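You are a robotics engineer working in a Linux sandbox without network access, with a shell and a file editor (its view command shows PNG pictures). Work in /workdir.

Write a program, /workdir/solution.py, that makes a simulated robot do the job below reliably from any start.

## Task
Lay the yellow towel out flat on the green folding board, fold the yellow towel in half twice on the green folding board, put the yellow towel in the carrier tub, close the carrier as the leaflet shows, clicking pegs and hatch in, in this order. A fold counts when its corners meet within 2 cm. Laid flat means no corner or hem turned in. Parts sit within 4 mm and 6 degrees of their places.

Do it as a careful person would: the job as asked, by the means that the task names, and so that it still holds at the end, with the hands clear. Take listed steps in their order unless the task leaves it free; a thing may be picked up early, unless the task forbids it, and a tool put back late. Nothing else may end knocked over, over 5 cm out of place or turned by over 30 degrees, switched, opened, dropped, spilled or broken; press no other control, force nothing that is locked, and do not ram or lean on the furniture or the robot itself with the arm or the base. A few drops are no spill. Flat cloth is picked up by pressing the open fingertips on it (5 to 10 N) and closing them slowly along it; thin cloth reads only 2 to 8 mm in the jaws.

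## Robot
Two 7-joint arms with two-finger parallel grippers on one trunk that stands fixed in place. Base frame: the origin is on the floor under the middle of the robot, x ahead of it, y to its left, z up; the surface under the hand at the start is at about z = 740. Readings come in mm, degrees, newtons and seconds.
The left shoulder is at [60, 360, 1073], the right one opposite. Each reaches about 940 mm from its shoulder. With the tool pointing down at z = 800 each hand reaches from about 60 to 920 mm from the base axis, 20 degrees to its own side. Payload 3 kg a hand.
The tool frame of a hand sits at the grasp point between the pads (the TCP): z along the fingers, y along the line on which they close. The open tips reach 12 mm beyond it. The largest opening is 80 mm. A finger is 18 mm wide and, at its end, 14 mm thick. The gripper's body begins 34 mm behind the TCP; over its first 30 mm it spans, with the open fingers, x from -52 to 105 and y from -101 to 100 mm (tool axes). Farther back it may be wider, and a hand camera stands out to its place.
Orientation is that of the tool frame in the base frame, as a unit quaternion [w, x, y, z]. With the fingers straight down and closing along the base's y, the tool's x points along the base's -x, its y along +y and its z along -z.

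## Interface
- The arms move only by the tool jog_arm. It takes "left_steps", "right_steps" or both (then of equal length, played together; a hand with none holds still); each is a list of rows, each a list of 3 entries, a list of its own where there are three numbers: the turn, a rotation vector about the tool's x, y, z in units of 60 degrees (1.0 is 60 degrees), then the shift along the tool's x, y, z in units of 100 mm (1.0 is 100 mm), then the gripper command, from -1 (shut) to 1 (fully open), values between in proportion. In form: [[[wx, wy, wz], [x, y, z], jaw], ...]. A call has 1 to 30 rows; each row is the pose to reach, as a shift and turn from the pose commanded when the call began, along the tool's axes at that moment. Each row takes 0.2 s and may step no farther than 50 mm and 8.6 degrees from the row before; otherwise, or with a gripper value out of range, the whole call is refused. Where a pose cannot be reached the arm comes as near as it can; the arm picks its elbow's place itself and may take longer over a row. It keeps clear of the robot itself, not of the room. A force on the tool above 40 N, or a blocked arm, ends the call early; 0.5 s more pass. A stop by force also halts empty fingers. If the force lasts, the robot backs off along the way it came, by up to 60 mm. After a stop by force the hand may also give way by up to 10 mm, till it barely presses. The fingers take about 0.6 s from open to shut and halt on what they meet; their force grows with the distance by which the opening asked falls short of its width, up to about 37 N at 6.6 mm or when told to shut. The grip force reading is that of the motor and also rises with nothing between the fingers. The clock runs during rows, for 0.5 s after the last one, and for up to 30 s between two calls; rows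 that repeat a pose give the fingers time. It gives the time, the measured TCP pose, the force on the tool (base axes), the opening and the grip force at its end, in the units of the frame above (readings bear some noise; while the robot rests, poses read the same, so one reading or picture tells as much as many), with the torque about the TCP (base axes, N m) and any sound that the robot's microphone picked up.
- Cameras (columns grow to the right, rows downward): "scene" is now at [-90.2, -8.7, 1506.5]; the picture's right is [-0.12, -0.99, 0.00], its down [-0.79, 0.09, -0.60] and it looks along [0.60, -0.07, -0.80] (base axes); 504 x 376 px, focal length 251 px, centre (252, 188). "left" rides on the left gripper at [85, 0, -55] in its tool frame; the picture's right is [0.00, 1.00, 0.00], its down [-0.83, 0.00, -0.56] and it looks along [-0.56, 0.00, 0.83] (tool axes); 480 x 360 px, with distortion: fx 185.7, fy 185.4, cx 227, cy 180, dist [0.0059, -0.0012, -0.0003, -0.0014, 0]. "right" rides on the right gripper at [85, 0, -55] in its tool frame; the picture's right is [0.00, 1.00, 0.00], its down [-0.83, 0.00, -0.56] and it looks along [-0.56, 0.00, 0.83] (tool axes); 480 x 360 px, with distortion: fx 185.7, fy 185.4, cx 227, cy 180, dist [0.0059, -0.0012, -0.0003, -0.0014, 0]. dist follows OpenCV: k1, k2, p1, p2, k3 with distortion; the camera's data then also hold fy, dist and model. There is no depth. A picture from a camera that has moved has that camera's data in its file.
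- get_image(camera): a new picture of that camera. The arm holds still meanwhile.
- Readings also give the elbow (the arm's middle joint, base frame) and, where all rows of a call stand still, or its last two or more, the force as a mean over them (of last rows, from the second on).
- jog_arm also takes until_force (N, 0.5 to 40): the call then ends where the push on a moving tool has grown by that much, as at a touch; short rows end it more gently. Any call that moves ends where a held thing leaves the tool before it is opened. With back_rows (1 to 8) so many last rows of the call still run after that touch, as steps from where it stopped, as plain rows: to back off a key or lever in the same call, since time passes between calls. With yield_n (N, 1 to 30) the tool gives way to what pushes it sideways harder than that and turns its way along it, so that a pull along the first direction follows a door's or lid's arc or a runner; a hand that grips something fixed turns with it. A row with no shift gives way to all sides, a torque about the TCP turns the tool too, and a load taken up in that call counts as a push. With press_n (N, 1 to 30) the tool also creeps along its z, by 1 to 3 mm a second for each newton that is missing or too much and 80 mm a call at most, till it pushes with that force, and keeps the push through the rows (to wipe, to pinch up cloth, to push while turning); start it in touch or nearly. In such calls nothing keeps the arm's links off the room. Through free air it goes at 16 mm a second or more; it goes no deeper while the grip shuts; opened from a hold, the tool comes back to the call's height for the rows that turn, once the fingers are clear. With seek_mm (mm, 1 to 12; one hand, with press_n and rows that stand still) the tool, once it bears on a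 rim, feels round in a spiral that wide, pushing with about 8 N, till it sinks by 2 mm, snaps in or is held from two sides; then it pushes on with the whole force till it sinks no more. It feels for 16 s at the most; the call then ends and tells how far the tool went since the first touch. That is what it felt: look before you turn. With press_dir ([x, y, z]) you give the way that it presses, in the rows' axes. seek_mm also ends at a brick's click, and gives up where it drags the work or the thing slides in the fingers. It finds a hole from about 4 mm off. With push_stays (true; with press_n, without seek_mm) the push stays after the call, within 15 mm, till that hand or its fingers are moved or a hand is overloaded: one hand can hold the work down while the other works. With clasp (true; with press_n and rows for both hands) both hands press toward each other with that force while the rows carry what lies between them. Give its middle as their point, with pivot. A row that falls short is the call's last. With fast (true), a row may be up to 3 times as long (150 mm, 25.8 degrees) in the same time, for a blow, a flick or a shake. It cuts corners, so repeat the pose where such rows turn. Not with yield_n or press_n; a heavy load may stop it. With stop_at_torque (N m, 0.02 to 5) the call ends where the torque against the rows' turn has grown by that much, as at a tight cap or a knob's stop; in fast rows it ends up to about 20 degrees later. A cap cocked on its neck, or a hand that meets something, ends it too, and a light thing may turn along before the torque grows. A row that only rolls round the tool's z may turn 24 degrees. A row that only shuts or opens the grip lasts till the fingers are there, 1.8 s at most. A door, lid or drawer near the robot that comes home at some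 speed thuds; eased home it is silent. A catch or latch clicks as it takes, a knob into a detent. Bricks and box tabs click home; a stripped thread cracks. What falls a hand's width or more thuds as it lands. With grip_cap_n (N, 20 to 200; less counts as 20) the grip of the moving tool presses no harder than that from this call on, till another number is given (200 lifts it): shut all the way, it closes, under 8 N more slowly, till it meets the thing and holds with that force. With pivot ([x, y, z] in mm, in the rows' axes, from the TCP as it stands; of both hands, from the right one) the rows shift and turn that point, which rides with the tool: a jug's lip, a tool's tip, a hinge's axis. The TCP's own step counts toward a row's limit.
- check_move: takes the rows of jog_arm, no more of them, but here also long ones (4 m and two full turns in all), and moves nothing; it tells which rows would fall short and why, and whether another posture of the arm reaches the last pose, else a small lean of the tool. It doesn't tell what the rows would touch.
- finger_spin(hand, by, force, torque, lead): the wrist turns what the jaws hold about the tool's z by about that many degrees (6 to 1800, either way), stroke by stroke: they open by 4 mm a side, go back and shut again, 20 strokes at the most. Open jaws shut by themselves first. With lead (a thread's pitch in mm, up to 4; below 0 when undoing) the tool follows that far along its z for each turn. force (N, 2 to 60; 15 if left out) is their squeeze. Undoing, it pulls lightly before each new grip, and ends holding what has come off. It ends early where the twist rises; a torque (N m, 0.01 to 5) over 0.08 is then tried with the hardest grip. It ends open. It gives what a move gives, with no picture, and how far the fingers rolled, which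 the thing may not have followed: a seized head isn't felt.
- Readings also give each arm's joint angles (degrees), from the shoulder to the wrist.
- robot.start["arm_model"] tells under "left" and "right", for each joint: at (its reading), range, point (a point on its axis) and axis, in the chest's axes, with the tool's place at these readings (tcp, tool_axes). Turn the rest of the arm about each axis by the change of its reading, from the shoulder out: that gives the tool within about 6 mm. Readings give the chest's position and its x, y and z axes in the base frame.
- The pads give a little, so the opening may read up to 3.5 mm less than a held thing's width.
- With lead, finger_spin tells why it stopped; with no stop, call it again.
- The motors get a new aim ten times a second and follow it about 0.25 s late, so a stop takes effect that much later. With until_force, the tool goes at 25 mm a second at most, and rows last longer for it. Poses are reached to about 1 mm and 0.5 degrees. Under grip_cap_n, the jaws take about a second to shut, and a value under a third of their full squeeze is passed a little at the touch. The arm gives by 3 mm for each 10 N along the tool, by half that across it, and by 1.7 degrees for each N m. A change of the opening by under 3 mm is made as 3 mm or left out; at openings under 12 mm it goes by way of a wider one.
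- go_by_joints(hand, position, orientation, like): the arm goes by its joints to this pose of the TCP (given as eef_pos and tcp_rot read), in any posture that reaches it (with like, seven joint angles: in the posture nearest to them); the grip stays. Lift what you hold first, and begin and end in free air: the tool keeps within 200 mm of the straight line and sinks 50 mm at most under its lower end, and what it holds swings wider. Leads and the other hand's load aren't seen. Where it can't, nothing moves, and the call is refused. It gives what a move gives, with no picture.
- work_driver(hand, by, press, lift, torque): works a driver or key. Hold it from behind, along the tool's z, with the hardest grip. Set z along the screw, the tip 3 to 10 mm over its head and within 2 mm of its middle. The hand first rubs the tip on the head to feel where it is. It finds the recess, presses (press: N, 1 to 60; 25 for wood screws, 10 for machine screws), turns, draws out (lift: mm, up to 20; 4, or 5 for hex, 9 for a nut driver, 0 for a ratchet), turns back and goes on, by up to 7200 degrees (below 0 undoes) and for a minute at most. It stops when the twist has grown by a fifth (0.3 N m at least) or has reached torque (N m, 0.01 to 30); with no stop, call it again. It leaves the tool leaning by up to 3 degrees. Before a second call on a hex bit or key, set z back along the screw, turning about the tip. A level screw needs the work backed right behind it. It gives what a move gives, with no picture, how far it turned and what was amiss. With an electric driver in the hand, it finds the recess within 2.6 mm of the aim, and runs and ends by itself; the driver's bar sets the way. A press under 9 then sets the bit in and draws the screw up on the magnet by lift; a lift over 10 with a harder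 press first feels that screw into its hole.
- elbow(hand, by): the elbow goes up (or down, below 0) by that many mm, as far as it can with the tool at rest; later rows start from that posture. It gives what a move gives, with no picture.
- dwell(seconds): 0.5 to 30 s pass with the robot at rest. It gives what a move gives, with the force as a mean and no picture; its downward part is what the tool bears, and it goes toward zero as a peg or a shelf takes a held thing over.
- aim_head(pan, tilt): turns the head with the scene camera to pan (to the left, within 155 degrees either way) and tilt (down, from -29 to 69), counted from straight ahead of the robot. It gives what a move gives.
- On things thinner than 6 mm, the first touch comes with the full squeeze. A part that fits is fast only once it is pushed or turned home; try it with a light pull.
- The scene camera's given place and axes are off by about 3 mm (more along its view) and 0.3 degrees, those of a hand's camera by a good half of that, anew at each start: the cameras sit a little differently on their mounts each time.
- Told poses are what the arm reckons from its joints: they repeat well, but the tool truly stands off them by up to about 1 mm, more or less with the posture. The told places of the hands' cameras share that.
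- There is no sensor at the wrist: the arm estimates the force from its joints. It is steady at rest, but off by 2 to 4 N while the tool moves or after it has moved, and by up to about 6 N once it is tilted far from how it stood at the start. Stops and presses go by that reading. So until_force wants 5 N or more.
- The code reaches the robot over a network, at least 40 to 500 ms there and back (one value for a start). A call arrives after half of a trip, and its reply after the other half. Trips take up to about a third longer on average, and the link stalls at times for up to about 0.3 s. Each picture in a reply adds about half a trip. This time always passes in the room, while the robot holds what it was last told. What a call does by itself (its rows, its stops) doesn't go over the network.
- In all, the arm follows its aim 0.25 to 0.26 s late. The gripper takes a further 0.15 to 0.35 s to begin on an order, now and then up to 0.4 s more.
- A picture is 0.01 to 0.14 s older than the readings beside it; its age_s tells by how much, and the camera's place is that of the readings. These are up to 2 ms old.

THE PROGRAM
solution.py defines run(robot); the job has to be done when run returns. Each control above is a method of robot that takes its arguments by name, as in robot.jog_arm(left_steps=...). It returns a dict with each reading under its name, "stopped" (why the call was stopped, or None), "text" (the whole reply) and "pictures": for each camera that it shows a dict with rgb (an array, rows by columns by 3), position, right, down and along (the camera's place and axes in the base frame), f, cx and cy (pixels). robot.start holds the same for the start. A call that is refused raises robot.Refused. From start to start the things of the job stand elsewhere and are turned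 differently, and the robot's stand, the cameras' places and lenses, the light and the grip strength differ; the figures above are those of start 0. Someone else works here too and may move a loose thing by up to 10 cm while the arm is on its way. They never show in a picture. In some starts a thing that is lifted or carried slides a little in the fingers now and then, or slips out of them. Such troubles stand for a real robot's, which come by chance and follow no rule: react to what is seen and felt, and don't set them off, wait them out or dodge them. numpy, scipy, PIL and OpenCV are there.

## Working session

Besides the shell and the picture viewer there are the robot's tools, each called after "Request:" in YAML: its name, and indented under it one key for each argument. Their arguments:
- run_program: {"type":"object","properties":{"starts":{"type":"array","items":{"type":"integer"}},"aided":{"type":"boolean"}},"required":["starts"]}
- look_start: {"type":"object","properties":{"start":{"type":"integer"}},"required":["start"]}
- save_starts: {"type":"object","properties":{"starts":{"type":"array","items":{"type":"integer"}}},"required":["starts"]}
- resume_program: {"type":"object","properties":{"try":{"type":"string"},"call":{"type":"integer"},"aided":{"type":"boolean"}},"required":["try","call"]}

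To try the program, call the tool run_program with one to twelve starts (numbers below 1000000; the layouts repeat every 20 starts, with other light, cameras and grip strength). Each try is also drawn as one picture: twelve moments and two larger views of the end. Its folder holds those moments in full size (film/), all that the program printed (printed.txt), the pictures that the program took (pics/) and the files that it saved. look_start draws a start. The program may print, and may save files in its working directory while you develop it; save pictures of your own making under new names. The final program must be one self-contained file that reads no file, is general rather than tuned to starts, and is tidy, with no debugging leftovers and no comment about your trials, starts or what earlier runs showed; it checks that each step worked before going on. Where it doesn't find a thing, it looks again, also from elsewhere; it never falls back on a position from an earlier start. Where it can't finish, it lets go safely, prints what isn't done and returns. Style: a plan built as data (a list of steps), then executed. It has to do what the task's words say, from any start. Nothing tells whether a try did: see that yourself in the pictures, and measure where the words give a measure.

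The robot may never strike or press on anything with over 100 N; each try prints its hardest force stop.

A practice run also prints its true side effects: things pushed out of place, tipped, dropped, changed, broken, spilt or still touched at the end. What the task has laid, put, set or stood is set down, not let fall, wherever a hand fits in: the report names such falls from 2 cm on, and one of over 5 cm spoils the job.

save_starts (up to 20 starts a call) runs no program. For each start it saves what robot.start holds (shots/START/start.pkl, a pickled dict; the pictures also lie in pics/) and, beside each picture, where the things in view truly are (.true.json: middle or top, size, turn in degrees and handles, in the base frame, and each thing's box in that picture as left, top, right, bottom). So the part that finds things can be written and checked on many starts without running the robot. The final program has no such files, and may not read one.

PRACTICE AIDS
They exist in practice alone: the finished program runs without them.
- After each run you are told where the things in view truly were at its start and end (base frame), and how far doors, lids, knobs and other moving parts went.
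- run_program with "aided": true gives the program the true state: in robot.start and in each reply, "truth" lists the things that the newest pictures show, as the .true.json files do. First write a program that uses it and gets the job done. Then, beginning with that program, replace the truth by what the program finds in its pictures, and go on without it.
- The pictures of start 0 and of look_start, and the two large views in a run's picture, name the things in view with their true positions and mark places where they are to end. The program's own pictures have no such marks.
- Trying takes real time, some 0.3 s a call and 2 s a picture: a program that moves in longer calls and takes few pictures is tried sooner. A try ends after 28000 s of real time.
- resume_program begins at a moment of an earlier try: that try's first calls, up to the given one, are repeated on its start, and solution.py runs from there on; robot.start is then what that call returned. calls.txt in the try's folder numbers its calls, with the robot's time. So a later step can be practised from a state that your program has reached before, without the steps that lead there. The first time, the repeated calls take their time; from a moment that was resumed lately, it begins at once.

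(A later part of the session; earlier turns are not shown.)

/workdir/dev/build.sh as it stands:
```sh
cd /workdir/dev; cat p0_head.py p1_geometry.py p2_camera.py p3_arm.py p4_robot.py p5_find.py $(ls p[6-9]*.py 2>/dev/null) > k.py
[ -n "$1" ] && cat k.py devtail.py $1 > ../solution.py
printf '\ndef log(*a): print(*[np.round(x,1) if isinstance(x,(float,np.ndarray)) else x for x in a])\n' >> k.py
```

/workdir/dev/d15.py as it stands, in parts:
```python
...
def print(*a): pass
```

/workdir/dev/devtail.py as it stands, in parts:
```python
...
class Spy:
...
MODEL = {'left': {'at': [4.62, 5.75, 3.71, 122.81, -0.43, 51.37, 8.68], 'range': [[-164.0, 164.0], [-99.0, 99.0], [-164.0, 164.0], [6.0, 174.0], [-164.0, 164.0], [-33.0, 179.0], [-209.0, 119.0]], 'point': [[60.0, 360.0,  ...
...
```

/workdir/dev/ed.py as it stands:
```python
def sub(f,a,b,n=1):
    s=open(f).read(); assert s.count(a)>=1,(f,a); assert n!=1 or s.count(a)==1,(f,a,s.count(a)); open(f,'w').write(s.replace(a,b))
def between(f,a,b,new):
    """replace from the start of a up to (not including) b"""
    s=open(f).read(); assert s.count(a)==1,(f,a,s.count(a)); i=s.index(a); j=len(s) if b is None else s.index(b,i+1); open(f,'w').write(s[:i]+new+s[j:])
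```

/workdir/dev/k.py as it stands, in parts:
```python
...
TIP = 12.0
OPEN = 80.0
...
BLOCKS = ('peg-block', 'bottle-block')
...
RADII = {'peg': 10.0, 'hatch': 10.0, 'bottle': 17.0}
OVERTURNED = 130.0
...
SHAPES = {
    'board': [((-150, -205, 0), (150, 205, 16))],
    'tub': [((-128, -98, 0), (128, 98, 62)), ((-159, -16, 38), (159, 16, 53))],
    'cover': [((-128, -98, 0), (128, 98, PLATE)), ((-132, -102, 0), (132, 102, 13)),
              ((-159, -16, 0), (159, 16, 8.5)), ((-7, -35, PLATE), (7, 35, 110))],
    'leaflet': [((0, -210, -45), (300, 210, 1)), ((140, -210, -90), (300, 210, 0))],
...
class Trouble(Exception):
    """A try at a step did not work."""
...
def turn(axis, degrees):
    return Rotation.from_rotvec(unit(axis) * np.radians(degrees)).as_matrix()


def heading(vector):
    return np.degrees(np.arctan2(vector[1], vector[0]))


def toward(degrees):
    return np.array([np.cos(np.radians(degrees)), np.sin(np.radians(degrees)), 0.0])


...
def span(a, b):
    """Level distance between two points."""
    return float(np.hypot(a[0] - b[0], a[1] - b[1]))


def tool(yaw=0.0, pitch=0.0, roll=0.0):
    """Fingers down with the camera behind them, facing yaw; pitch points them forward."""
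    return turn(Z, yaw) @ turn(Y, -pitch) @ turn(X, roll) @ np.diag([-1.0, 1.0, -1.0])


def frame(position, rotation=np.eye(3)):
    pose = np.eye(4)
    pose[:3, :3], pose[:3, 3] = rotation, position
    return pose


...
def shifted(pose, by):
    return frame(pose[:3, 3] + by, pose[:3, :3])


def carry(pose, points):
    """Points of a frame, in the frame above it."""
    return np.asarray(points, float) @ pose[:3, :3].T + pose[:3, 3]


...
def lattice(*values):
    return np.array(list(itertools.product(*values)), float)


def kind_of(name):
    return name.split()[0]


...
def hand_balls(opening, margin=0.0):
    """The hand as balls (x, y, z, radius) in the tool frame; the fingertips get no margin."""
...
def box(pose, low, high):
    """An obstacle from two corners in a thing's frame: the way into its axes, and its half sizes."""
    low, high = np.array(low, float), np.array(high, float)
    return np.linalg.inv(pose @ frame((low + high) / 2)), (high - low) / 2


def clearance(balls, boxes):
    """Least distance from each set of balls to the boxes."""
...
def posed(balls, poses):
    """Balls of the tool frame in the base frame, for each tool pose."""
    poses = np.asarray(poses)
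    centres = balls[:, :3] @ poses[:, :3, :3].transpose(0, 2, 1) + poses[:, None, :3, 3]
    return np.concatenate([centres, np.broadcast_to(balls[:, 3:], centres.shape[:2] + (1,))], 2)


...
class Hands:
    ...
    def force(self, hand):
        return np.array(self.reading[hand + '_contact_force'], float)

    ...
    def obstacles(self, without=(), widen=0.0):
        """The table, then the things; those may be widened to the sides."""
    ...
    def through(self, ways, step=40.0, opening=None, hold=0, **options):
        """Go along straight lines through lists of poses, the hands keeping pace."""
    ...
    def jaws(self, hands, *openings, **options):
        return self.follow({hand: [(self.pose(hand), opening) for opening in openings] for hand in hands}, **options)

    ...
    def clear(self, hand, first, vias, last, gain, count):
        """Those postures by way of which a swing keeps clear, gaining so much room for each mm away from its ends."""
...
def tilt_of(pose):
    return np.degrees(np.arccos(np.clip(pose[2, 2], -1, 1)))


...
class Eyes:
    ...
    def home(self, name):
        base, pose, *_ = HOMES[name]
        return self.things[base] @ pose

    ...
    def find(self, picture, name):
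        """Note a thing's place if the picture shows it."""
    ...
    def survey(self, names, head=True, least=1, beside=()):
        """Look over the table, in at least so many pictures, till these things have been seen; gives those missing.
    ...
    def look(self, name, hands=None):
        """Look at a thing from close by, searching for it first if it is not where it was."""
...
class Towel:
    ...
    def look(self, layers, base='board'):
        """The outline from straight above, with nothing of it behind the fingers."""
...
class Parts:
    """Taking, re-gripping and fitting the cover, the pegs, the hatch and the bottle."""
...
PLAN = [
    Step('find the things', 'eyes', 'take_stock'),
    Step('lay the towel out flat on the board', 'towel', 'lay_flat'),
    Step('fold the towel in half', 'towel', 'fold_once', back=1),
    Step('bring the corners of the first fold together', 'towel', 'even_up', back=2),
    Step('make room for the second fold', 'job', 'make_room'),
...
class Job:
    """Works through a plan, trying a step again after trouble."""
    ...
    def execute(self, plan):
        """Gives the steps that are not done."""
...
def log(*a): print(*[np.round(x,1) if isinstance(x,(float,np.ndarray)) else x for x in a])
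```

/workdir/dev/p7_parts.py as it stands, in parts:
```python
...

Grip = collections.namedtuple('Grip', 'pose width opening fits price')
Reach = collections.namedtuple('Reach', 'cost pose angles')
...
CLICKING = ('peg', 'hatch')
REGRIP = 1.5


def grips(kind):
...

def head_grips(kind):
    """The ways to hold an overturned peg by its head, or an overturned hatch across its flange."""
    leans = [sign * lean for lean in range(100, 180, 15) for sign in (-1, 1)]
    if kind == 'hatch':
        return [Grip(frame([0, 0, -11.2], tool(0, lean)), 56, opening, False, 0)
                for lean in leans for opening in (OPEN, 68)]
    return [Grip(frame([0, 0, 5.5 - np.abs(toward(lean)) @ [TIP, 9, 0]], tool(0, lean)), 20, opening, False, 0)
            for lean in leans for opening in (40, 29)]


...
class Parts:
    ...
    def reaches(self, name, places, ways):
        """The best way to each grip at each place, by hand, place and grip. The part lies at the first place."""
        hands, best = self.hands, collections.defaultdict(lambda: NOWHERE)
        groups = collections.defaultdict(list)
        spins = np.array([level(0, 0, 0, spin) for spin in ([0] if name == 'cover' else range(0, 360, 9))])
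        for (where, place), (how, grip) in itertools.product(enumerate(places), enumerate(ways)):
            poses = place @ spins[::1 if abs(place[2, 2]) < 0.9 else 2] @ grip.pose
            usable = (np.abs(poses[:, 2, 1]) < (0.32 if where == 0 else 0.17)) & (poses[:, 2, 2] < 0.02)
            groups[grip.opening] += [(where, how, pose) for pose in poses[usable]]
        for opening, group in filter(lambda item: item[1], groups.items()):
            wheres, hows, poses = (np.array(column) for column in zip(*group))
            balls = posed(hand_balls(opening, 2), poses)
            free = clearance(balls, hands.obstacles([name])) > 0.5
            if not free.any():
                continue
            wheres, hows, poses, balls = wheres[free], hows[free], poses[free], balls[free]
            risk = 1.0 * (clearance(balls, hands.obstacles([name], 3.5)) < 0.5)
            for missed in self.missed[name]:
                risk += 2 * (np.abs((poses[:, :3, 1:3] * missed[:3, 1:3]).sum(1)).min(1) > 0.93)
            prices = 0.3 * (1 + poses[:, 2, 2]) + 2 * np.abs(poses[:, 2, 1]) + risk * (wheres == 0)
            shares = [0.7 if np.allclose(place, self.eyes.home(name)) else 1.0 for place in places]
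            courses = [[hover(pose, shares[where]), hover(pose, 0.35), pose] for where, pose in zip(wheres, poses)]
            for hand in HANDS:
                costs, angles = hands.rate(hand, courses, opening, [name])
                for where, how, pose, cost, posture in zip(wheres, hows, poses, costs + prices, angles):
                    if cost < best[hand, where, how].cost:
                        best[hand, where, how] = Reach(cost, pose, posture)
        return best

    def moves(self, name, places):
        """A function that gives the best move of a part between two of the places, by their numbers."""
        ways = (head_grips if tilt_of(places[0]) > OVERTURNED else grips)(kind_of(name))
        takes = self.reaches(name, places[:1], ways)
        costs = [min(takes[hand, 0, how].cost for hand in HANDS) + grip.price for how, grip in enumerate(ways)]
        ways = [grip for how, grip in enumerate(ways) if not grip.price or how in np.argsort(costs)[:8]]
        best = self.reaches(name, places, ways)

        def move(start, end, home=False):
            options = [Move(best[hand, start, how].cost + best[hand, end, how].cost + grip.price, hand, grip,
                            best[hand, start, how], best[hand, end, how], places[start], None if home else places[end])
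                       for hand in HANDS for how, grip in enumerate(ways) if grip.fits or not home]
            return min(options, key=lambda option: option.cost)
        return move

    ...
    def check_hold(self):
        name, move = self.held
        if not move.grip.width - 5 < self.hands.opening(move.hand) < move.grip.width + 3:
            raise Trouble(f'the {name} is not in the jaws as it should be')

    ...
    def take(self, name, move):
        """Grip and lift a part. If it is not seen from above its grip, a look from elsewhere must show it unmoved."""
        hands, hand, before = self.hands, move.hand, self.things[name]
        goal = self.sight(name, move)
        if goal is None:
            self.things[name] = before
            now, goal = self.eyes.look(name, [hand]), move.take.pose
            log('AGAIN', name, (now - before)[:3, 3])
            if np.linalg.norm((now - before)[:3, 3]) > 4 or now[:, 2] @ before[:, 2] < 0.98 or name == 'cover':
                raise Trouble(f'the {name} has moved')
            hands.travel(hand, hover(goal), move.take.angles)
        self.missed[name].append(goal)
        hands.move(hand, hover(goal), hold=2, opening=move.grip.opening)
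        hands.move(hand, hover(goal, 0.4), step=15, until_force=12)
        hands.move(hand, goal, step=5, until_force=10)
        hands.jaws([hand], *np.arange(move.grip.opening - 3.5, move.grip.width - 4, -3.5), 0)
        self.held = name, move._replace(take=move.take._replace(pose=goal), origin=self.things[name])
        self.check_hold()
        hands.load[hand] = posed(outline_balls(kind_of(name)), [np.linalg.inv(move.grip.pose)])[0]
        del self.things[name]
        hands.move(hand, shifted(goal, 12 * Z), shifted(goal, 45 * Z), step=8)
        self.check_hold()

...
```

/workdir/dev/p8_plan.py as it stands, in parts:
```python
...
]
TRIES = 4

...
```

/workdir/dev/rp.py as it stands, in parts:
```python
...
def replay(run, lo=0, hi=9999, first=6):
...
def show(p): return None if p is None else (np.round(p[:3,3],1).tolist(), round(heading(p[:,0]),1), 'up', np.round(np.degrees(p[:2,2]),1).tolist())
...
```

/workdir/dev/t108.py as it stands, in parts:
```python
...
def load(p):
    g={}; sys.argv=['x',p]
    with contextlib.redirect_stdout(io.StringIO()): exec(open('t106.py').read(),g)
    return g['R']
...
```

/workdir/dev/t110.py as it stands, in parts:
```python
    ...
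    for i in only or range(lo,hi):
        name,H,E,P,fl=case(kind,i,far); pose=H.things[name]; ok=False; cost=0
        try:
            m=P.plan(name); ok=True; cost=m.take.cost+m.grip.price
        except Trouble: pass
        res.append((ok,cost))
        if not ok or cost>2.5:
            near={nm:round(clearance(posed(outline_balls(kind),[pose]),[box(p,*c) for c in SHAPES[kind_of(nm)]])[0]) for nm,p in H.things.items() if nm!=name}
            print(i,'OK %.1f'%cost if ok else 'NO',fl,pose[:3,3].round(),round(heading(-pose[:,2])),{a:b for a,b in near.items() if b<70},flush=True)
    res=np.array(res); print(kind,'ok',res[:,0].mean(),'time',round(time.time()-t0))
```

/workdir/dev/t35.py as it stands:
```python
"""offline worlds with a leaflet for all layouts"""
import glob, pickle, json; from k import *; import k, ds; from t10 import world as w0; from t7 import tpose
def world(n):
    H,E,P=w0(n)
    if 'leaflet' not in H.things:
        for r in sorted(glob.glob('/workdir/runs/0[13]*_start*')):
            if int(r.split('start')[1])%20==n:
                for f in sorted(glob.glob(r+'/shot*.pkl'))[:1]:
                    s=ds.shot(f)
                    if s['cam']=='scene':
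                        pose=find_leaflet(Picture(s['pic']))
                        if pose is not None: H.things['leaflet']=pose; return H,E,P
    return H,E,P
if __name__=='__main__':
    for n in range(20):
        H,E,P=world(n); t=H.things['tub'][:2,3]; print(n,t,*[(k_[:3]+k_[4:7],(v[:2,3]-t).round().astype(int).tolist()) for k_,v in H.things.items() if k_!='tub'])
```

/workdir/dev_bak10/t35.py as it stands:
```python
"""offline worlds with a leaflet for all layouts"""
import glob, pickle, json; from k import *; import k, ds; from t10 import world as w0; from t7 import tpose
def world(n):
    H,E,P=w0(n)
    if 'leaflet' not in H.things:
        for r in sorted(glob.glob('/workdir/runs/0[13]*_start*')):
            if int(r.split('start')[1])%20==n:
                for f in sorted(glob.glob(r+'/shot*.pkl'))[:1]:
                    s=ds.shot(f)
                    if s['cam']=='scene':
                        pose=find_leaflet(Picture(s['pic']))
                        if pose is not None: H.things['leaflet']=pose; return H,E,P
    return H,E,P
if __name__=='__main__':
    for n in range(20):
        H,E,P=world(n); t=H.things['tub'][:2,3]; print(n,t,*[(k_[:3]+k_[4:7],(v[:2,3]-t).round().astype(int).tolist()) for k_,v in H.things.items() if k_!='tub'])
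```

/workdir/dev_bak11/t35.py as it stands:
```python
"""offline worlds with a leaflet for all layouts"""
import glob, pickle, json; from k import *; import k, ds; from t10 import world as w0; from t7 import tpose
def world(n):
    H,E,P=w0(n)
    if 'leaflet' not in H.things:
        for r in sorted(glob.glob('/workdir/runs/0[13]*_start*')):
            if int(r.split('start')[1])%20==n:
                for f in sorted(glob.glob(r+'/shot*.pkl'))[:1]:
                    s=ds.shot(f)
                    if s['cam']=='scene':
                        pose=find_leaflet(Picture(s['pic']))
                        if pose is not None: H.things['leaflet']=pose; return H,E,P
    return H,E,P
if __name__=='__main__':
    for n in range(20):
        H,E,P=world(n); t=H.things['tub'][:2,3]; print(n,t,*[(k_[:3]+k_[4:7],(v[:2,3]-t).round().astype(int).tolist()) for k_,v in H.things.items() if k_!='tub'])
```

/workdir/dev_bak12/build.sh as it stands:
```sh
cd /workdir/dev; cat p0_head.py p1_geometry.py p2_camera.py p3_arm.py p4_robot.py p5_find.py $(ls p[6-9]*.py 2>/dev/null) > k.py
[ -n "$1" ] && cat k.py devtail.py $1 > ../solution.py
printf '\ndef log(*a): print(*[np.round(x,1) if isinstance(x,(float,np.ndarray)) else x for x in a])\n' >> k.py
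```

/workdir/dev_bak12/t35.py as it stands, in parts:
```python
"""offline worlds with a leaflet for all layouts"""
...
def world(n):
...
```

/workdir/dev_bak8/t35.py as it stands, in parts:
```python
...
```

```bash
cd /workdir/dev; cat /tmp/b.txt; cat > /tmp/e.py <<'EOF'
from ed import *
f='p7_parts.py'
sub(f,"Grip = collections.namedtuple('Grip', 'pose width opening fits price')","Grip = collections.namedtuple('Grip', 'pose width opening fits price play', defaults=(0,))")
sub(f,'''def head_grips(kind):''','''def loose_grips(kind):
    """Grips at any slant and off the middle, which leave it to the jaws to square up a lying part."""
    body, ways = [box(np.eye(4), *corners) for corners in SHAPES[kind]], []
    width, spots = {'peg': (8, (-3,)), 'bottle': (26, (-30, -5, 20))}[kind]
    for yaw, lean, along, ahead, aside in lattice(range(0, 360, 20), (-45, -25, 0, 30), spots, (-5, 0, 5), (-20, 0, 20)):
        rise = max(np.abs(toward(lean)) @ [TIP, 9, 0] + 1.5 - RADII[kind], 0)
        pose = frame([rise, 0, along] + turn(X, yaw) @ [0, aside, ahead], turn(X, yaw) @ tool(0, lean - 90))
        for opening in np.arange(32, OPEN + 1, 8):
            if clearance(posed(hand_balls(opening), [pose]), body)[0] > 4:
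                ways.append(Grip(pose, width, opening, False, 1 + abs(ahead) / 15 + abs(aside) / 40, opening - width))
                break
    return ways


def head_grips(kind):''')
sub(f,'''            risk = 1.0 * (clearance(balls, hands.obstacles([name], 3.5)) < 0.5)
            for missed in self.missed[name]:
                risk += 2 * (np.abs((poses[:, :3, 1:3] * missed[:3, 1:3]).sum(1)).min(1) > 0.93)
''','''            risk = 1.0 * (clearance(balls, hands.obstacles([name], 3.5)) < 0.5)
            for count, missed in enumerate(self.missed[name], 2):
                likeness = np.abs((poses[:, :3, 1:3] * missed[:3, 1:3]).sum(1)).min(1)
                risk += 25 * np.maximum(likeness - 0.88, 0)
                risk += clearance(balls, hands.obstacles([name], 3.5 * count)) < 0.5
''')
sub(f,'''    def moves(self, name, places):
        """A function that gives the best move of a part between two of the places, by their numbers."""
        ways = (head_grips if tilt_of(places[0]) > OVERTURNED else grips)(kind_of(name))
        takes = self.reaches(name, places[:1], ways)
        costs = [min(takes[hand, 0, how].cost for hand in HANDS) + grip.price for how, grip in enumerate(ways)]
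        ways = [grip for how, grip in enumerate(ways) if not grip.price or how in np.argsort(costs)[:8]]
        best = self.reaches(name, places, ways)
''','''    def take_costs(self, name, ways):
        takes = self.reaches(name, [self.things[name]], ways)
        return [min(takes[hand, 0, how].cost for hand in HANDS) + grip.price for how, grip in enumerate(ways)]

    def moves(self, name, places):
        """A function that gives the best move of a part between two of the places, by their numbers."""
        kind, tilt = kind_of(name), tilt_of(places[0])
        ways = (head_grips if tilt > OVERTURNED else grips)(kind)
        costs = self.take_costs(name, ways)
        if min(costs) > AWKWARD and kind in ('peg', 'bottle') and abs(tilt - 90) < 10:
            more = loose_grips(kind)
            ways, costs = ways + more, costs + self.take_costs(name, more)
        ways = [grip for how, grip in enumerate(ways) if not grip.price or how in np.argsort(costs)[:8]]
        best = self.reaches(name, places, ways)
''')
sub(f,"REGRIP = 1.5\n","REGRIP = 1.5\nAWKWARD = 3.0\n")
sub(f,"        if not move.grip.width - 5 < self.hands.opening(move.hand) < move.grip.width + 3:","        if not -5 < self.hands.opening(move.hand) - move.grip.width < 3 + move.grip.play:")
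sub(f,'''        hands.move(hand, goal, step=5, until_force=10)
        hands.jaws([hand], *np.arange(move.grip.opening - 3.5, move.grip.width - 4, -3.5), 0)
''','''        if hands.through({hand: [goal]}, step=5, until_force=10):
            log('SHORT', (hands.pose(hand) - goal)[:3, 3], hands.force(hand))
            hands.through({hand: [shifted(hands.pose(hand), 0.7 * Z)]})
            short = np.linalg.inv(goal) @ hands.pose(hand)[:, 3] * [1, 0, 1, 0]
            move = move._replace(put=move.put._replace(pose=move.put.pose @ frame(short[:3])))
        if np.linalg.norm((hands.pose(hand) - goal)[:3, 3]) > 6:
            raise Trouble(f'the {hand} hand does not get down to the {name}')
        hands.jaws([hand], *np.arange(move.grip.opening - 3.5, move.grip.width - 4, -3.5), 0)
''')
sub('p8_plan.py','TRIES = 4','TRIES = 6')
EOF
PYTHONPATH=. python3 /tmp/e.py; sh build.sh; export OMP_NUM_THREADS=1 OPENBLAS_NUM_THREADS=1
sed -i "s/ok=True; cost=m.take.cost+m.grip.price/ok=True; cost=m.take.cost+m.grip.price; desc=(m.hand,'w',m.grip.width,m.grip.opening,'z',m.take.pose[:3,2].round(2),'y',m.take.pose[:3,1].round(2),'d',(m.take.pose-pose)[:3,3].round())/; s/ok=False; cost=0/ok=False; cost=0; desc=()/; s/if b<70},flush=True/if b<70},*desc,flush=True/; s/if not ok or cost>2.5:/if not ok or cost>2.5 or only:/" t110.py
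(timeout 500 python3 t110.py bottle 170 0 0 1 3 11 19 21 26 32 > /tmp/b.txt 2>&1 &) ; timeout 500 python3 t110.py peg 130 0 0 1 14 19 21 28 35 > /tmp/p.txt 2>&1; sleep 25; cat /tmp/b.txt /tmp/p.txt
```

```text
1 NO table [ 934. -396.  757.] 68 {'leaflet': 52}
3 OK 3.1 table [ 684. -191.  757.] 178 {'board': 6, 'bottle-block': 14, 'leaflet': 43}
5 OK 2.9 table [820.  74. 757.] 103 {'board': 55, 'leaflet': 22}
11 OK 3.1 table [ 825. -256.  757.] 143 {'bottle-block': 57, 'leaflet': 31}
19 OK 3.1 table [ 727. -362.  757.] 168 {'bottle-block': 7}
21 NO table [ 892. -365.  757.] -3 {'leaflet': 19}
26 OK 3.4 table [798. 111. 757.] -110 {'peg-block': 4, 'leaflet': 4}
30 OK 2.6 table [734. -81. 757.] -83 {'leaflet': 20}
32 OK 3.2 table [846.  90. 757.] 89 {'leaflet': 20}
59 OK 2.6 table [ 891. -442.  757.] -94 {}
bottle ok 0.9666666666666667 time 271
1 OK 2.7 table [ 934. -396.  757.] 68 {'leaflet': 52} right w 26 72.0 z [ 0.6  0.3 -0.7] y [ 0.5 -0.9  0. ] d [-12. -21.   0.]
3 OK 1.4 table [ 684. -191.  757.] 178 {'board': 6, 'bottle-block': 14, 'leaflet': 43} right w 26 56.0 z [ 0.  0. -1.] y [-0.4 -0.9 -0. ] d [-30.   1.   0.]
11 OK 1.4 table [ 825. -256.  757.] 143 {'bottle-block': 57, 'leaflet': 31} right w 26 72.0 z [ 0.  0. -1.] y [-1.  -0.2 -0. ] d [-4.  3.  0.]
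19 OK 1.1 table [ 727. -362.  757.] 168 {'bottle-block': 7} right w 26 72.0 z [ 0.  0. -1.] y [-0.5  0.9 -0. ] d [-29.   6.   0.]
21 NO table [ 892. -365.  757.] -3 {'leaflet': 19}
26 OK 3.4 table [798. 111. 757.] -110 {'peg-block': 4, 'leaflet': 4} left w 75 80.0 z [ 0.3 -0.1 -0.9] y [-0.3 -0.9 -0. ] d [-7. -3. 16.]
32 OK 3.2 table [846.  90. 757.] 89 {'leaflet': 20} left w 75 80.0 z [ 0.6 -0.  -0.8] y [-0. -1.  0.] d [-10.   6.  14.]
bottle ok 0.8571428571428571 time 45
1 NO table [941. 148. 750.] 68 {'leaflet': 57}
14 OK 2.9 table [706.  14. 750.] -37 {'board': 5, 'peg far': 6} left w 23 32 z [ 0.  0. -1.] y [0.3 1.  0. ] d [0. 0. 6.]
19 OK 3.0 table [779. 174. 750.] -106 {'peg-block': 4, 'leaflet': 49} left w 35 53 z [-0.1  0.  -1. ] y [-0.1  1.   0.1] d [-1. -8.  6.]
21 OK 3.6 table [911. 174. 750.] -3 {} left w 8 80.0 z [ 0.5 -0.5 -0.7] y [-0.7 -0.7  0. ] d [-14. -11.   6.]
28 OK 1.5 table [625. 446. 750.] -117 {'tub': 19, 'cover': 33, 'peg-block': 58} left w 8 56.0 z [-0.5 -0.  -0.9] y [ 0.1 -1.  -0. ] d [-1. -3.  6.]
35 NO table [588. 285. 750.] -76 {'tub': 0, 'cover': 33}
peg ok 0.6666666666666666 time 23
```

```bash
cd /workdir/dev; cat d14.py; cat devtail.py; cat build.sh; grep -n "get_image" ../runs/080_start301/calls.txt | tail -12; wc -l ../runs/080_start301/calls.txt; head -3 ../runs/080_start301/calls.txt
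```

```text
def run(robot):
    robot = Spy(robot); r = robot.dwell(seconds=0.5); robot.start = dict(r, arm_model=MODEL)
    job = Job(robot)
    for h in HANDS: job.hands.grip[h] = min(80, max(0, round(job.hands.opening(h))))
    left = job.execute(PLAN)
    log('END', robot.n, robot.last['time'], [s.words for s in left])
    print(len(left), 'steps left')


# ================================================================ development only
import pickle, time, traceback, builtins
def log(*a):
    with open('log.txt', 'a') as f:
        f.write(' '.join(np.array2string(x, precision=1, suppress_small=True, max_line_width=300, separator=',').replace(' ', '').replace('\n', '') if isinstance(x, np.ndarray) else f'{x:.1f}' if isinstance(x, float) else str(x) for x in a) + '\n')
class Spy:
    def __init__(s, robot):
        s.r, s.start, s.Refused, s.n, s.last, s.truth = robot, robot.start, robot.Refused, 0, robot.start, robot.start.get('truth')
    def __getattr__(s, name):
        def call(**kw):
            s.n += 1
            try:
                r = getattr(s.r, name)(**kw)
            except s.Refused as e:
                log(f'#{s.n}', name, 'REFUSED', str(e)[:200], np.round(kw.get('like', 0)).astype(int)); raise
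            if name == 'get_image':
                if 'truth' in r: s.truth = r['truth']
                p = dict(r['pictures'][kw['camera']]); p['rgb'] = cv2.imencode('.png', p['rgb'])[1]
                pickle.dump(dict(cam=kw['camera'], pic=p, truth=r.get('truth'), reading={k: v for k, v in s.last.items() if k not in ('pictures', 'truth', 'text')}), open(f'shot{s.n:03d}.pkl', 'wb'))
                log(f'#{s.n} picture', kw['camera'])
            elif 'time' in r:
                s.last = r
                hs = [kw['hand']] if 'hand' in kw else [h for h in HANDS if h + '_steps' in kw]
                extra = {k: v for k, v in kw.items() if k not in ('left_steps', 'right_steps', 'hand', 'position', 'orientation', 'like')}
                for h in hs:
                    log(f'#{s.n} t{r["time"]:.0f}', name[:3], h[0], np.array(r[h + '_eef_pos']), 'F', np.array(r[h + '_contact_force']).round().astype(int), 'op', r[h + '_opening'], 'g', round(r[h + '_gripper_force']), 'J', np.round(r[h + '_joint angles']).astype(int), ('like %s' % np.round(kw['like']).astype(int).tolist()) if 'like' in kw and np.abs(np.array(kw['like']) - r[h + '_joint angles']).max() > 8 else '', extra or '')
                for l in r['text'].split('\n'):
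                    if not l.startswith(('left_', 'right_', 'chest', 'head', 'time', 'left joints', 'right joints', 'truth', 'stops so far')): log('    |', l[:260])
            return r
        return call
    def true(s, name):
        t = [x for x in s.truth or [] if x['name'] == name]
        t = [x for x in t if 'centre' in x] or [dict(x, centre=x['top']) for x in t]
        return t or [x for x in s.start.get('truth') or [] if x['name'] == name and 'centre' in x]
    def towel(s):
        t = [x for x in s.truth or [] if x['name'] == 'yellow towel' and 'own_corners' in x]
        if t:
            C = np.array(t[0]['own_corners']); d = lambda i, j: round(float(np.linalg.norm((C[i] - C[j])[:2])), 1)
            g = max(d(i, j) for i in range(4) for j in range(4)); I = lambda v: v.round().astype(int)
            if g < 80: log('   TRUE4 BL', I(C[1]), 'TL', I(C[2] - C[1]), 'TR', I(C[3] - C[1]), 'BR', I(C[0] - C[1]), 'GAP', g)
            elif d(1, 2) < 80: log('   TRUE2 B', I(C[[1, 0], :2]), 'T-B', I((C[[2, 3]] - C[[1, 0]])[:, :2]))
            else: log('   TRUE1', I(C[[2, 3, 0, 1], :2]), 'z', C[2, 2], t[0]['top_z'], t[0]['lies_open'] * 100)
MODEL = {'left': {'at': [4.62, 5.75, 3.71, 122.81, -0.43, 51.37, 8.68], 'range': [[-164.0, 164.0], [-99.0, 99.0], [-164.0, 164.0], [6.0, 174.0], [-164.0, 164.0], [-33.0, 179.0], [-209.0, 119.0]], 'point': [[60.0, 360.0, 0.0], [60.0, 360.0, 0.0], [91.6, 357.4, 314.4], [172.8, 345.5, 306.2], [520.6, 293.5, 131.4], [520.6, 293.5, 131.4], [607.8, 280.3, 24.5]], 'axis': [[0.0, 0.0, -1.0], [0.0806, 0.9967, 0.0], [-0.0999, 0.0081, -0.995], [0.1447, 0.9895, -0.0065], [-0.7732, 0.1172, 0.6232], [0.1494, 0.9888, -0.0006], [-0.0013, 0.0008, 1.0]], 'slides': [False, False, False, False, False, False, False], 'tcp': [607.9, 280.2, -75.5], 'tool_axes':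 [[-1.0, -0.0015, -0.0013], [-0.0015, 1.0, -0.0008], [0.0013, -0.0008, -1.0]]}, 'right': {'at': [15.6, 4.52, 5.15, 116.25, -0.47, 59.26, 20.98], 'range': [[-164.0, 164.0], [-99.0, 99.0], [-164.0, 164.0], [6.0, 174.0], [-164.0, 164.0], [-33.0, 179.0], [-209.0, 119.0]], 'point': [[60.0, -360.0, 0.0], [60.0, -360.0, 0.0], [84.0, -353.3, 315.0], [160.9, -324.1, 308.6], [508.6, -191.5, 183.1], [508.6, -191.5, 183.1], [590.8, -160.0, 76.1]], 'axis': [[0.0, 0.0, 1.0], [-0.2689, 0.9632, 0.0], [0.0758, 0.0212, 0.9969], [-0.3541, 0.9352, 0.0071], [0.8025, 0.3077, -0.5113], [-0.358, 0.9337, 0.0], [-0.0001, -0.0001, -1.0]], 'slides': [False, False, False, False, False, False, False], 'tcp': [590.8, -160.0, -23.9], 'tool_axes': [[-1.0, 0.0, 0.0001], [0.0, 1.0, -0.0001], [-0.0001, -0.0001, -1.0]]}}
def resumed(robot):
    """Hands etc. for a resumed try; things from the truth."""
    robot = Spy(robot)
    r = robot.dwell(seconds=0.5); robot.start = dict(r, arm_model=MODEL)
    H = Hands(robot); E = Eyes(robot, H)
    for h in HANDS: H.grip[h] = min(80, max(0, round(H.opening(h))))
    return robot, H, E, Towel(H, E), Parts(H, E)
NAMES = {'cover': 'carrier cover', 'tub': 'carrier tub', 'peg': 'cover peg', 'hatch': 'feeding hatch', 'bottle': 'drinking bottle'}
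def report(robot, H, *names):
    for n in names:
        log('   TRUE', n, *[np.round(t['centre']).astype(int) for t in robot.true(NAMES[kind_of(n)])])
cd /workdir/dev; cat p0_head.py p1_geometry.py p2_camera.py p3_arm.py p4_robot.py p5_find.py $(ls p[6-9]*.py 2>/dev/null) > k.py
[ -n "$1" ] && cat k.py devtail.py $1 > ../solution.py
printf '\ndef log(*a): print(*[np.round(x,1) if isinstance(x,(float,np.ndarray)) else x for x in a])\n' >> k.py
314:314 699.0 s get_image
326:326 730.1 s get_image
331:331 742.4 s get_image
335:335 755.0 s get_image
339:339 763.9 s get_image
343:343 769.4 s get_image
348:348 780.3 s get_image
352:352 790.5 s get_image
357:357 804.2 s get_image
361:361 812.8 s get_image
366:366 826.9 s get_image
370:370 837.1 s get_image
373 ../runs/080_start301/calls.txt
1 2.4 s go_by_joints
2 5.5 s go_by_joints
3 8.8 s go_by_joints
```

```bash
cd /workdir/dev; cat > d18.py <<'EOF'
def run(robot):
    robot = Spy(robot); r = robot.dwell(seconds=0.5); robot.start = dict(r, arm_model=MODEL)
    job = Job(robot)
    for h in HANDS: job.hands.grip[h] = min(80, max(0, round(job.hands.opening(h))))
    T, E = job.hands.things, job.eyes
    E.survey(['leaflet', 'board', 'cover', *BLOCKS], least=3)
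    E.look('cover')
    E.survey(['hatch'], least=2)
    T['peg near'] = E.home('peg near')
    first = 11
    if span(T['hatch'][:3, 3], E.home('hatch')[:3, 3]) < 20:
        first = 13; T['peg far'] = E.home('peg far')
    E.survey(['bottle'] + ['peg far'] * (first == 11), least=2)
    log('THINGS', *[(n, p[:3, 3].round().tolist()) for n, p in T.items()])
    left = job.execute(PLAN[first:])
    log('END', robot.n, robot.last['time'], [s.words for s in left])
    print(len(left), 'steps left')
EOF
sh build.sh d18.py
```

```text
(no output)
```

Request:
resume_program:
  try: "080_start301"
  call: 357

```text
start 301: the program ran to its end; ended at 996 s after 73 calls; force stops 0; side effects: none; picture: runs/081_start301/film.png
truly, at the start (base frame, mm): yellow towel middle [541.0, -67.0, 764.0], its own corners [[672.0, -204.0, 759.0], [666.0, 101.0, 759.0], [501.0, -34.0, 764.0], [415.0, -198.0, 759.0]], 77% lying open; green folding board top [533.0, -49.0, 756.0], turned 90.0 degrees; carrier tub top [548.0, 278.0, 744.0], turned -90.0 degrees; carrier cover middle [489.0, -441.0, 795.0], turned -1.0 degrees; drinking bottle middle [801.0, -411.0, 757.0], turned 103.0 degrees; cover peg middle [838.0, 141.0, 750.0], turned 162.0 degrees; cover peg middle [725.0, -133.0, 750.0], turned 121.0 degrees; feeding hatch middle [745.0, -279.0, 776.0], turned 97.0 degrees; carrier tub middle [548.0, 278.0, 771.0], turned -90.0 degrees; peg block middle [735.0, 163.0, 751.0], turned -90.0 degrees; green folding board middle [533.0, -49.0, 748.0], turned -90.0 degrees; bottle block middle [741.0, -246.0, 757.0], turned -83.0 degrees
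truly, at the end (base frame, mm): yellow towel middle [547.0, 271.0, 761.0], its own corners [[611.0, 345.0, 767.0], [604.0, 350.0, 747.0], [616.0, 352.0, 751.0], [617.0, 345.0, 757.0]], 24% lying open; green folding board top [533.0, -49.0, 756.0], turned 90.0 degrees; carrier cover middle [548.0, 280.0, 848.0], turned -90.0 degrees; drinking bottle middle [893.0, -409.0, 757.0], turned -110.0 degrees; cover peg middle [402.0, 279.0, 802.0], turned 169.0 degrees; feeding hatch middle [468.0, 280.0, 873.0], turned 151.0 degrees
Could not stand the bottle in the cover: there is no way to take the bottle to its place.
Could not stand the bottle in the cover: there is no way to take the bottle to its place.
Could not stand the bottle in the cover: there is no way to take the bottle to its place.
Could not stand the bottle in the cover: there is no way to take the bottle to its place.
Could not stand the bottle in the cover: there is no way to take the bottle to its place.
Could not stand the bottle in the cover: there is no way to take the bottle to its place.
2 steps left
```

```bash
cd /workdir/dev; grep -E "THINGS|PLAN|TOUCHUP" ../runs/081_start301/log.txt | head -8; cat > t111.py <<'EOF'
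from rp import *
import time
for n,cam,pic,E in replay('080_start301',0,6):
    for name in ['leaflet','board','tub',*BLOCKS]: E.find(pic,name)
for n,cam,pic,E2 in replay('080_start301',394,403,0):
    E2.things.update({a:b for a,b in E.things.items() if a not in E2.things})
    if cam=='right':
        E2.find(pic,'bottle'); E2.find(pic,'leaflet'); print(n,show(E2.things['bottle']),heading(-E2.things['bottle'][:,2]),show(E2.things['leaflet']))
H=E2.hands; H.things['cover']=E2.home('cover')
pickle.dump(H.things,open('/tmp/w301.pkl','wb'))
P=Parts(H,E2)
pose=H.things['bottle']
print(carry(np.linalg.inv(H.things['leaflet']),pose[:3,3]))
for w in (grips,loose_grips):
    c=np.array(P.take_costs('bottle',w('bottle'))); print(len(c),np.sort(c)[:5])
lf=H.things.pop('leaflet')
for w in (grips,loose_grips):
    c=np.array(P.take_costs('bottle',w('bottle'))); print('no leaflet',len(c),np.sort(c)[:5])
EOF
python3 t111.py
```

```text
THINGS ('leaflet', [820.0, -120.0, 740.0]) ('board', [539.0, -46.0, 740.0]) ('cover', [547.0, 279.0, 793.0]) ('peg-block', [736.0, 162.0, 740.0]) ('bottle-block', [741.0, -248.0, 740.0]) ('tub', [547.0, 279.0, 740.0]) ('hatch', [468.0, 280.0, 879.0]) ('peg near', [401.0, 279.0, 810.0]) ('peg far', [693.0, 278.0, 810.0]) ('bottle', [922.0, -420.0, 757.0])
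TOUCHUP leaflet [-4.9,0.9,0.] 0.1 64.3
PLAN bottle direct inf best inf left home
TOUCHUP leaflet [1.,2.2,0.] 0.1 72.7
PLAN bottle direct inf best inf left home
TOUCHUP leaflet [-0.2,-0.1,0.] 0.0 79.4
PLAN bottle direct inf best inf left home
TOUCHUP leaflet [0.3,0.2,0.] 0.0 81.2
394 ([911.5, -415.6, 757.0], np.float64(163.8), 'up', [55.0, -16.0]) 163.79414925765855 ([815.9, -118.6, 740.0], np.float64(-5.2), 'up', [-50.4, 4.6])
403 ([911.1, -415.8, 757.0], np.float64(162.6), 'up', [54.7, -17.2]) 162.58196183468505 ([816.1, -117.9, 740.0], np.float64(-5.2), 'up', [-50.4, 4.6])
[  72.03599154 -288.13083082  -99.26906978]
236 [inf inf inf inf inf]
272 [inf inf inf inf inf]
no leaflet 236 [0.53450419 0.57031125 0.81556419 0.85021818 1.02270428]
no leaflet 272 [1.1992667  1.20960244 1.26788687 1.3901589  1.41841515]
```

```bash
cd /workdir/dev; cat > t112.py <<'EOF'
from t35 import *
import time; k.log=lambda *a:None
H,E,P=world(1); H.things.clear(); H.things.update(pickle.load(open('/tmp/w301.pkl','rb')))
def loose(kind,yaws,leans,spots,aheads,asides,gap):
    body, ways = [box(np.eye(4), *corners) for corners in SHAPES[kind]], []
    for yaw, lean, along, ahead, aside in lattice(yaws, leans, spots, aheads, asides):
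        rise = max(np.abs(toward(lean)) @ [TIP, 9, 0] + 1.5 - RADII[kind], 0)
        for more in (0,6):
            pose = frame([rise+more, 0, along] + turn(X, yaw) @ [0, aside, ahead], turn(X, yaw) @ tool(0, lean - 90))
            for opening in np.arange(32, OPEN + 1, 8):
                if clearance(posed(hand_balls(opening), [pose]), body)[0] > gap:
                    ways.append(Grip(pose, 26, opening, False, 0, (yaw,lean,along,ahead,aside,more)))
                    break
    return ways
w=loose('bottle',range(0,360,10),(-45,-35,-25,-12,0,15,30),(-38,-25,-5,20),(0,),(-18,-9,0,9,18),3)
t=time.time(); c=np.array(P.take_costs('bottle',w)); print(len(w),time.time()-t,np.isfinite(c).sum())
for i in np.argsort(c)[:20]: print(round(c[i],1),w[i].opening,np.array(w[i].play).astype(int))
EOF
python3 t112.py
```

```text
3137 2.0067298412323 43
0.4 80.0 [ 50 -45 -38   0  18   6]
0.5 80.0 [ 50 -35 -38   0  18   6]
0.5 80.0 [ 50 -35 -38   0  18   0]
0.5 80.0 [ 50 -45 -38   0   9   6]
0.6 80.0 [230  30 -38   0 -18   6]
0.6 72.0 [ 50 -45 -38   0  18   0]
0.6 80.0 [ 50 -45 -25   0   9   6]
0.6 80.0 [230  30 -38   0 -18   0]
0.6 80.0 [ 50 -35 -38   0   9   6]
0.6 80.0 [ 50 -45 -25   0   9   0]
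0.6 80.0 [ 50 -45 -38   0   9   0]
0.7 80.0 [ 50 -35 -25   0   9   6]
0.9 80.0 [ 50 -25 -38   0  18   6]
1.0 80.0 [ 50 -25 -38   0   9   6]
1.1 80.0 [ 50 -35 -25   0   9   0]
1.1 80.0 [230  15 -38   0 -18   6]
1.2 80.0 [ 40 -45 -38   0  18   6]
1.2 80.0 [ 40 -45 -38   0  18   0]
1.2 72.0 [ 40 -45 -25   0   9   6]
1.3 64.0 [ 40 -45 -38   0   9   6]
```

```bash
cd /workdir/dev; cat > /tmp/e.py <<'EOF'
from ed import *
f='p7_parts.py'
between(f,"def loose_grips(kind):","def head_grips(kind):",'''def loose_grips(kind):
    """Grips at any slant and off the middle, which leave it to the jaws to square up a lying part."""
    body, ways = [box(np.eye(4), *corners) for corners in SHAPES[kind]], []
    width, spots, aheads = {'peg': (8, (-3,), (-5, 0, 5)), 'bottle': (26, (-33, -20, 0, 20), (0,))}[kind]
    openings = np.arange(32, OPEN + 1, 8)
    fingers = np.array([hand_balls(opening) for opening in openings])
    for yaw, lean, along, ahead, aside, more in lattice(range(0, 360, 10), (-45, -25, 0, 30), spots, aheads,
                                                        (-18, -9, 0, 9, 18), (0, 5)):
        rise = max(np.abs(toward(lean)) @ [TIP, 9, 0] + 1.5 - RADII[kind], 0) + more
        pose = frame([rise, 0, along] + turn(X, yaw) @ [0, aside, ahead], turn(X, yaw) @ tool(0, lean - 90))
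        room = clearance(posed(fingers.reshape(-1, 4), [pose]).reshape(fingers.shape), body)
        price = 1 + abs(toward(2 * yaw)[1]) + abs(ahead) / 15 + abs(aside) / 40 + more / 10
        if rise < 9:
            ways += [Grip(pose, width, opening, False, price, opening - width) for opening in openings[room > 3.5][:1]]
    return ways


''')
EOF
PYTHONPATH=. python3 /tmp/e.py; sh build.sh; grep -n "def head_grips" p7_parts.py; export OMP_NUM_THREADS=1 OPENBLAS_NUM_THREADS=1; time python3 t111.py | tail -4
(timeout 500 python3 t110.py bottle 170 0 0 1 3 11 19 21 26 32 > /tmp/b.txt 2>&1 &) ; timeout 500 python3 t110.py peg 130 0 0 1 14 19 21 28 35 > /tmp/p.txt 2>&1; sleep 25; cat /tmp/b.txt /tmp/p.txt
```

```text
71:def head_grips(kind):
236 [inf inf inf inf inf]
1518 [2.83660449 2.88841481 3.03256856 3.25196907 3.32251975]
no leaflet 236 [0.53450419 0.57031125 0.81556419 0.85021818 1.02270428]
no leaflet 1518 [1.19856369 1.26094757 1.38653814 1.40600489 1.41527749]
1 OK 3.9 table [ 934. -396.  757.] 68 {'leaflet': 52} right w 26 64.0 z [ 0.7  0.4 -0.6] y [ 0.6 -0.8  0.1] d [ -8. -18.   5.]
3 OK 1.8 table [ 684. -191.  757.] 178 {'board': 6, 'bottle-block': 14, 'leaflet': 43} right w 26 56.0 z [ 0.  0. -1.] y [-0.4 -0.9 -0. ] d [-33.   1.   0.]
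11 OK 2.3 table [ 825. -256.  757.] 143 {'bottle-block': 57, 'leaflet': 31} right w 26 72.0 z [ 0.  0. -1.] y [-1.  -0.2 -0. ] d [0. 0. 0.]
19 OK 2.0 table [ 727. -362.  757.] 168 {'bottle-block': 7} right w 26 72.0 z [ 0.  0. -1.] y [-0.5  0.9 -0. ] d [-32.   7.   0.]
21 NO table [ 892. -365.  757.] -3 {'leaflet': 19}
26 OK 3.4 table [798. 111. 757.] -110 {'peg-block': 4, 'leaflet': 4} left w 75 80.0 z [ 0.3 -0.1 -0.9] y [-0.3 -0.9 -0. ] d [-7. -3. 16.]
32 OK 2.6 table [846.  90. 757.] 89 {'leaflet': 20} left w 26 80.0 z [ 0.3 -0.3 -0.9] y [-0.7 -0.8  0. ] d [-6. 26.  0.]
bottle ok 0.8571428571428571 time 33
1 NO table [941. 148. 750.] 68 {'leaflet': 57}
14 OK 2.9 table [706.  14. 750.] -37 {'board': 5, 'peg far': 6} left w 23 32 z [ 0.  0. -1.] y [0.3 1.  0. ] d [0. 0. 6.]
19 OK 3.0 table [779. 174. 750.] -106 {'peg-block': 4, 'leaflet': 49} left w 35 53 z [-0.1  0.  -1. ] y [-0.1  1.   0.1] d [-1. -8.  6.]
21 OK 4.3 table [911. 174. 750.] -3 {} left w 8 72.0 z [ 0.4 -0.3 -0.9] y [ 0.6  0.8 -0. ] d [-11. -13.   6.]
28 OK 2.1 table [625. 446. 750.] -117 {'tub': 19, 'cover': 33, 'peg-block': 58} left w 8 56.0 z [-0.6  0.3 -0.7] y [0.5 0.9 0. ] d [ 0. -4.  6.]
35 NO table [588. 285. 750.] -76 {'tub': 0, 'cover': 33}
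peg ok 0.6666666666666666 time 28
real	0m11.510s
user	0m11.351s
sys	0m0.168s
```

```bash
cd /workdir/dev; sh build.sh d18.py
```

```text
(no output)
```

Request:
resume_program:
  try: "080_start301"
  call: 357

```text
start 301: the program ran to its end; ended at 979 s after 70 calls; force stops 0; side effects: none; picture: runs/082_start301/film.png
truly, at the start (base frame, mm): yellow towel middle [541.0, -67.0, 764.0], its own corners [[672.0, -204.0, 759.0], [666.0, 101.0, 759.0], [501.0, -34.0, 764.0], [415.0, -198.0, 759.0]], 77% lying open; green folding board top [533.0, -49.0, 756.0], turned 90.0 degrees; carrier tub top [548.0, 278.0, 744.0], turned -90.0 degrees; carrier cover middle [489.0, -441.0, 795.0], turned -1.0 degrees; drinking bottle middle [801.0, -411.0, 757.0], turned 103.0 degrees; cover peg middle [838.0, 141.0, 750.0], turned 162.0 degrees; cover peg middle [725.0, -133.0, 750.0], turned 121.0 degrees; feeding hatch middle [745.0, -279.0, 776.0], turned 97.0 degrees; carrier tub middle [548.0, 278.0, 771.0], turned -90.0 degrees; peg block middle [735.0, 163.0, 751.0], turned -90.0 degrees; green folding board middle [533.0, -49.0, 748.0], turned -90.0 degrees; bottle block middle [741.0, -246.0, 757.0], turned -83.0 degrees
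truly, at the end (base frame, mm): yellow towel middle [547.0, 271.0, 761.0], its own corners [[611.0, 345.0, 767.0], [604.0, 350.0, 747.0], [616.0, 352.0, 751.0], [617.0, 345.0, 757.0]], 24% lying open; green folding board top [533.0, -49.0, 756.0], turned 90.0 degrees; carrier cover middle [548.0, 280.0, 848.0], turned -90.0 degrees; drinking bottle middle [632.0, 279.0, 882.0], turned 92.0 degrees; cover peg middle [402.0, 279.0, 802.0], turned 169.0 degrees; feeding hatch middle [468.0, 280.0, 873.0], turned 151.0 degrees
truly, parts that move: door lever turns from 0 (shut) to 40 (open) degrees: -0 at the start, -0 to -0 on the way, -0 at the end
0 steps left
```

Request:
resume_program:
  try: "080_start308"
  call: 322

```text
start 308: the program ran to its end; ended at 998 s after 137 calls; force stops 1, the hardest at 40 N; side effects: none; picture: runs/083_start308/film.png
truly, at the start (base frame, mm): yellow towel middle [435.0, 110.0, 764.0], its own corners [[575.0, -18.0, 759.0], [550.0, 286.0, 759.0], [394.0, 141.0, 764.0], [317.0, -28.0, 759.0]], 77% lying open; green folding board top [438.0, 98.0, 756.0], turned 90.0 degrees; carrier tub top [448.0, 428.0, 744.0], turned -90.0 degrees; carrier cover middle [437.0, -243.0, 795.0], turned -91.0 degrees; drinking bottle middle [635.0, -87.0, 790.0], turned -90.0 degrees; cover peg middle [702.0, 370.0, 750.0], turned -170.0 degrees; cover peg middle [649.0, 187.0, 750.0], turned -170.0 degrees; feeding hatch middle [635.0, -158.0, 776.0], turned 90.0 degrees; carrier tub middle [448.0, 428.0, 771.0], turned -90.0 degrees; leaflet middle [802.0, 29.0, 873.0], turned -95.0 degrees; bottle block middle [635.0, -125.0, 757.0], turned -90.0 degrees; peg block middle [635.0, 313.0, 751.0],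 turned -90.0 degrees; green folding board middle [438.0, 98.0, 748.0], turned -90.0 degrees
truly, at the end (base frame, mm): yellow towel middle [447.0, 427.0, 762.0], its own corners [[516.0, 498.0, 768.0], [511.0, 499.0, 747.0], [517.0, 505.0, 751.0], [518.0, 497.0, 759.0]], 23% lying open; green folding board top [438.0, 98.0, 756.0], turned 90.0 degrees; carrier cover middle [449.0, 427.0, 848.0], turned -90.0 degrees; drinking bottle middle [635.0, -87.0, 790.0], turned -90.0 degrees; cover peg middle [304.0, 428.0, 802.0], turned -169.0 degrees; feeding hatch middle [635.0, -158.0, 776.0], turned 90.0 degrees
Could not click the far peg in: the left hand does not get down to the peg far.
Could not click the hatch in: there is no way to take the hatch to its place.
Could not click the hatch in: there is no way to take the hatch to its place.
Could not click the hatch in: there is no way to take the hatch to its place.
Could not click the hatch in: there is no way to take the hatch to its place.
Could not click the hatch in: there is no way to take the hatch to its place.
Could not click the hatch in: there is no way to take the hatch to its place.
3 steps left
```

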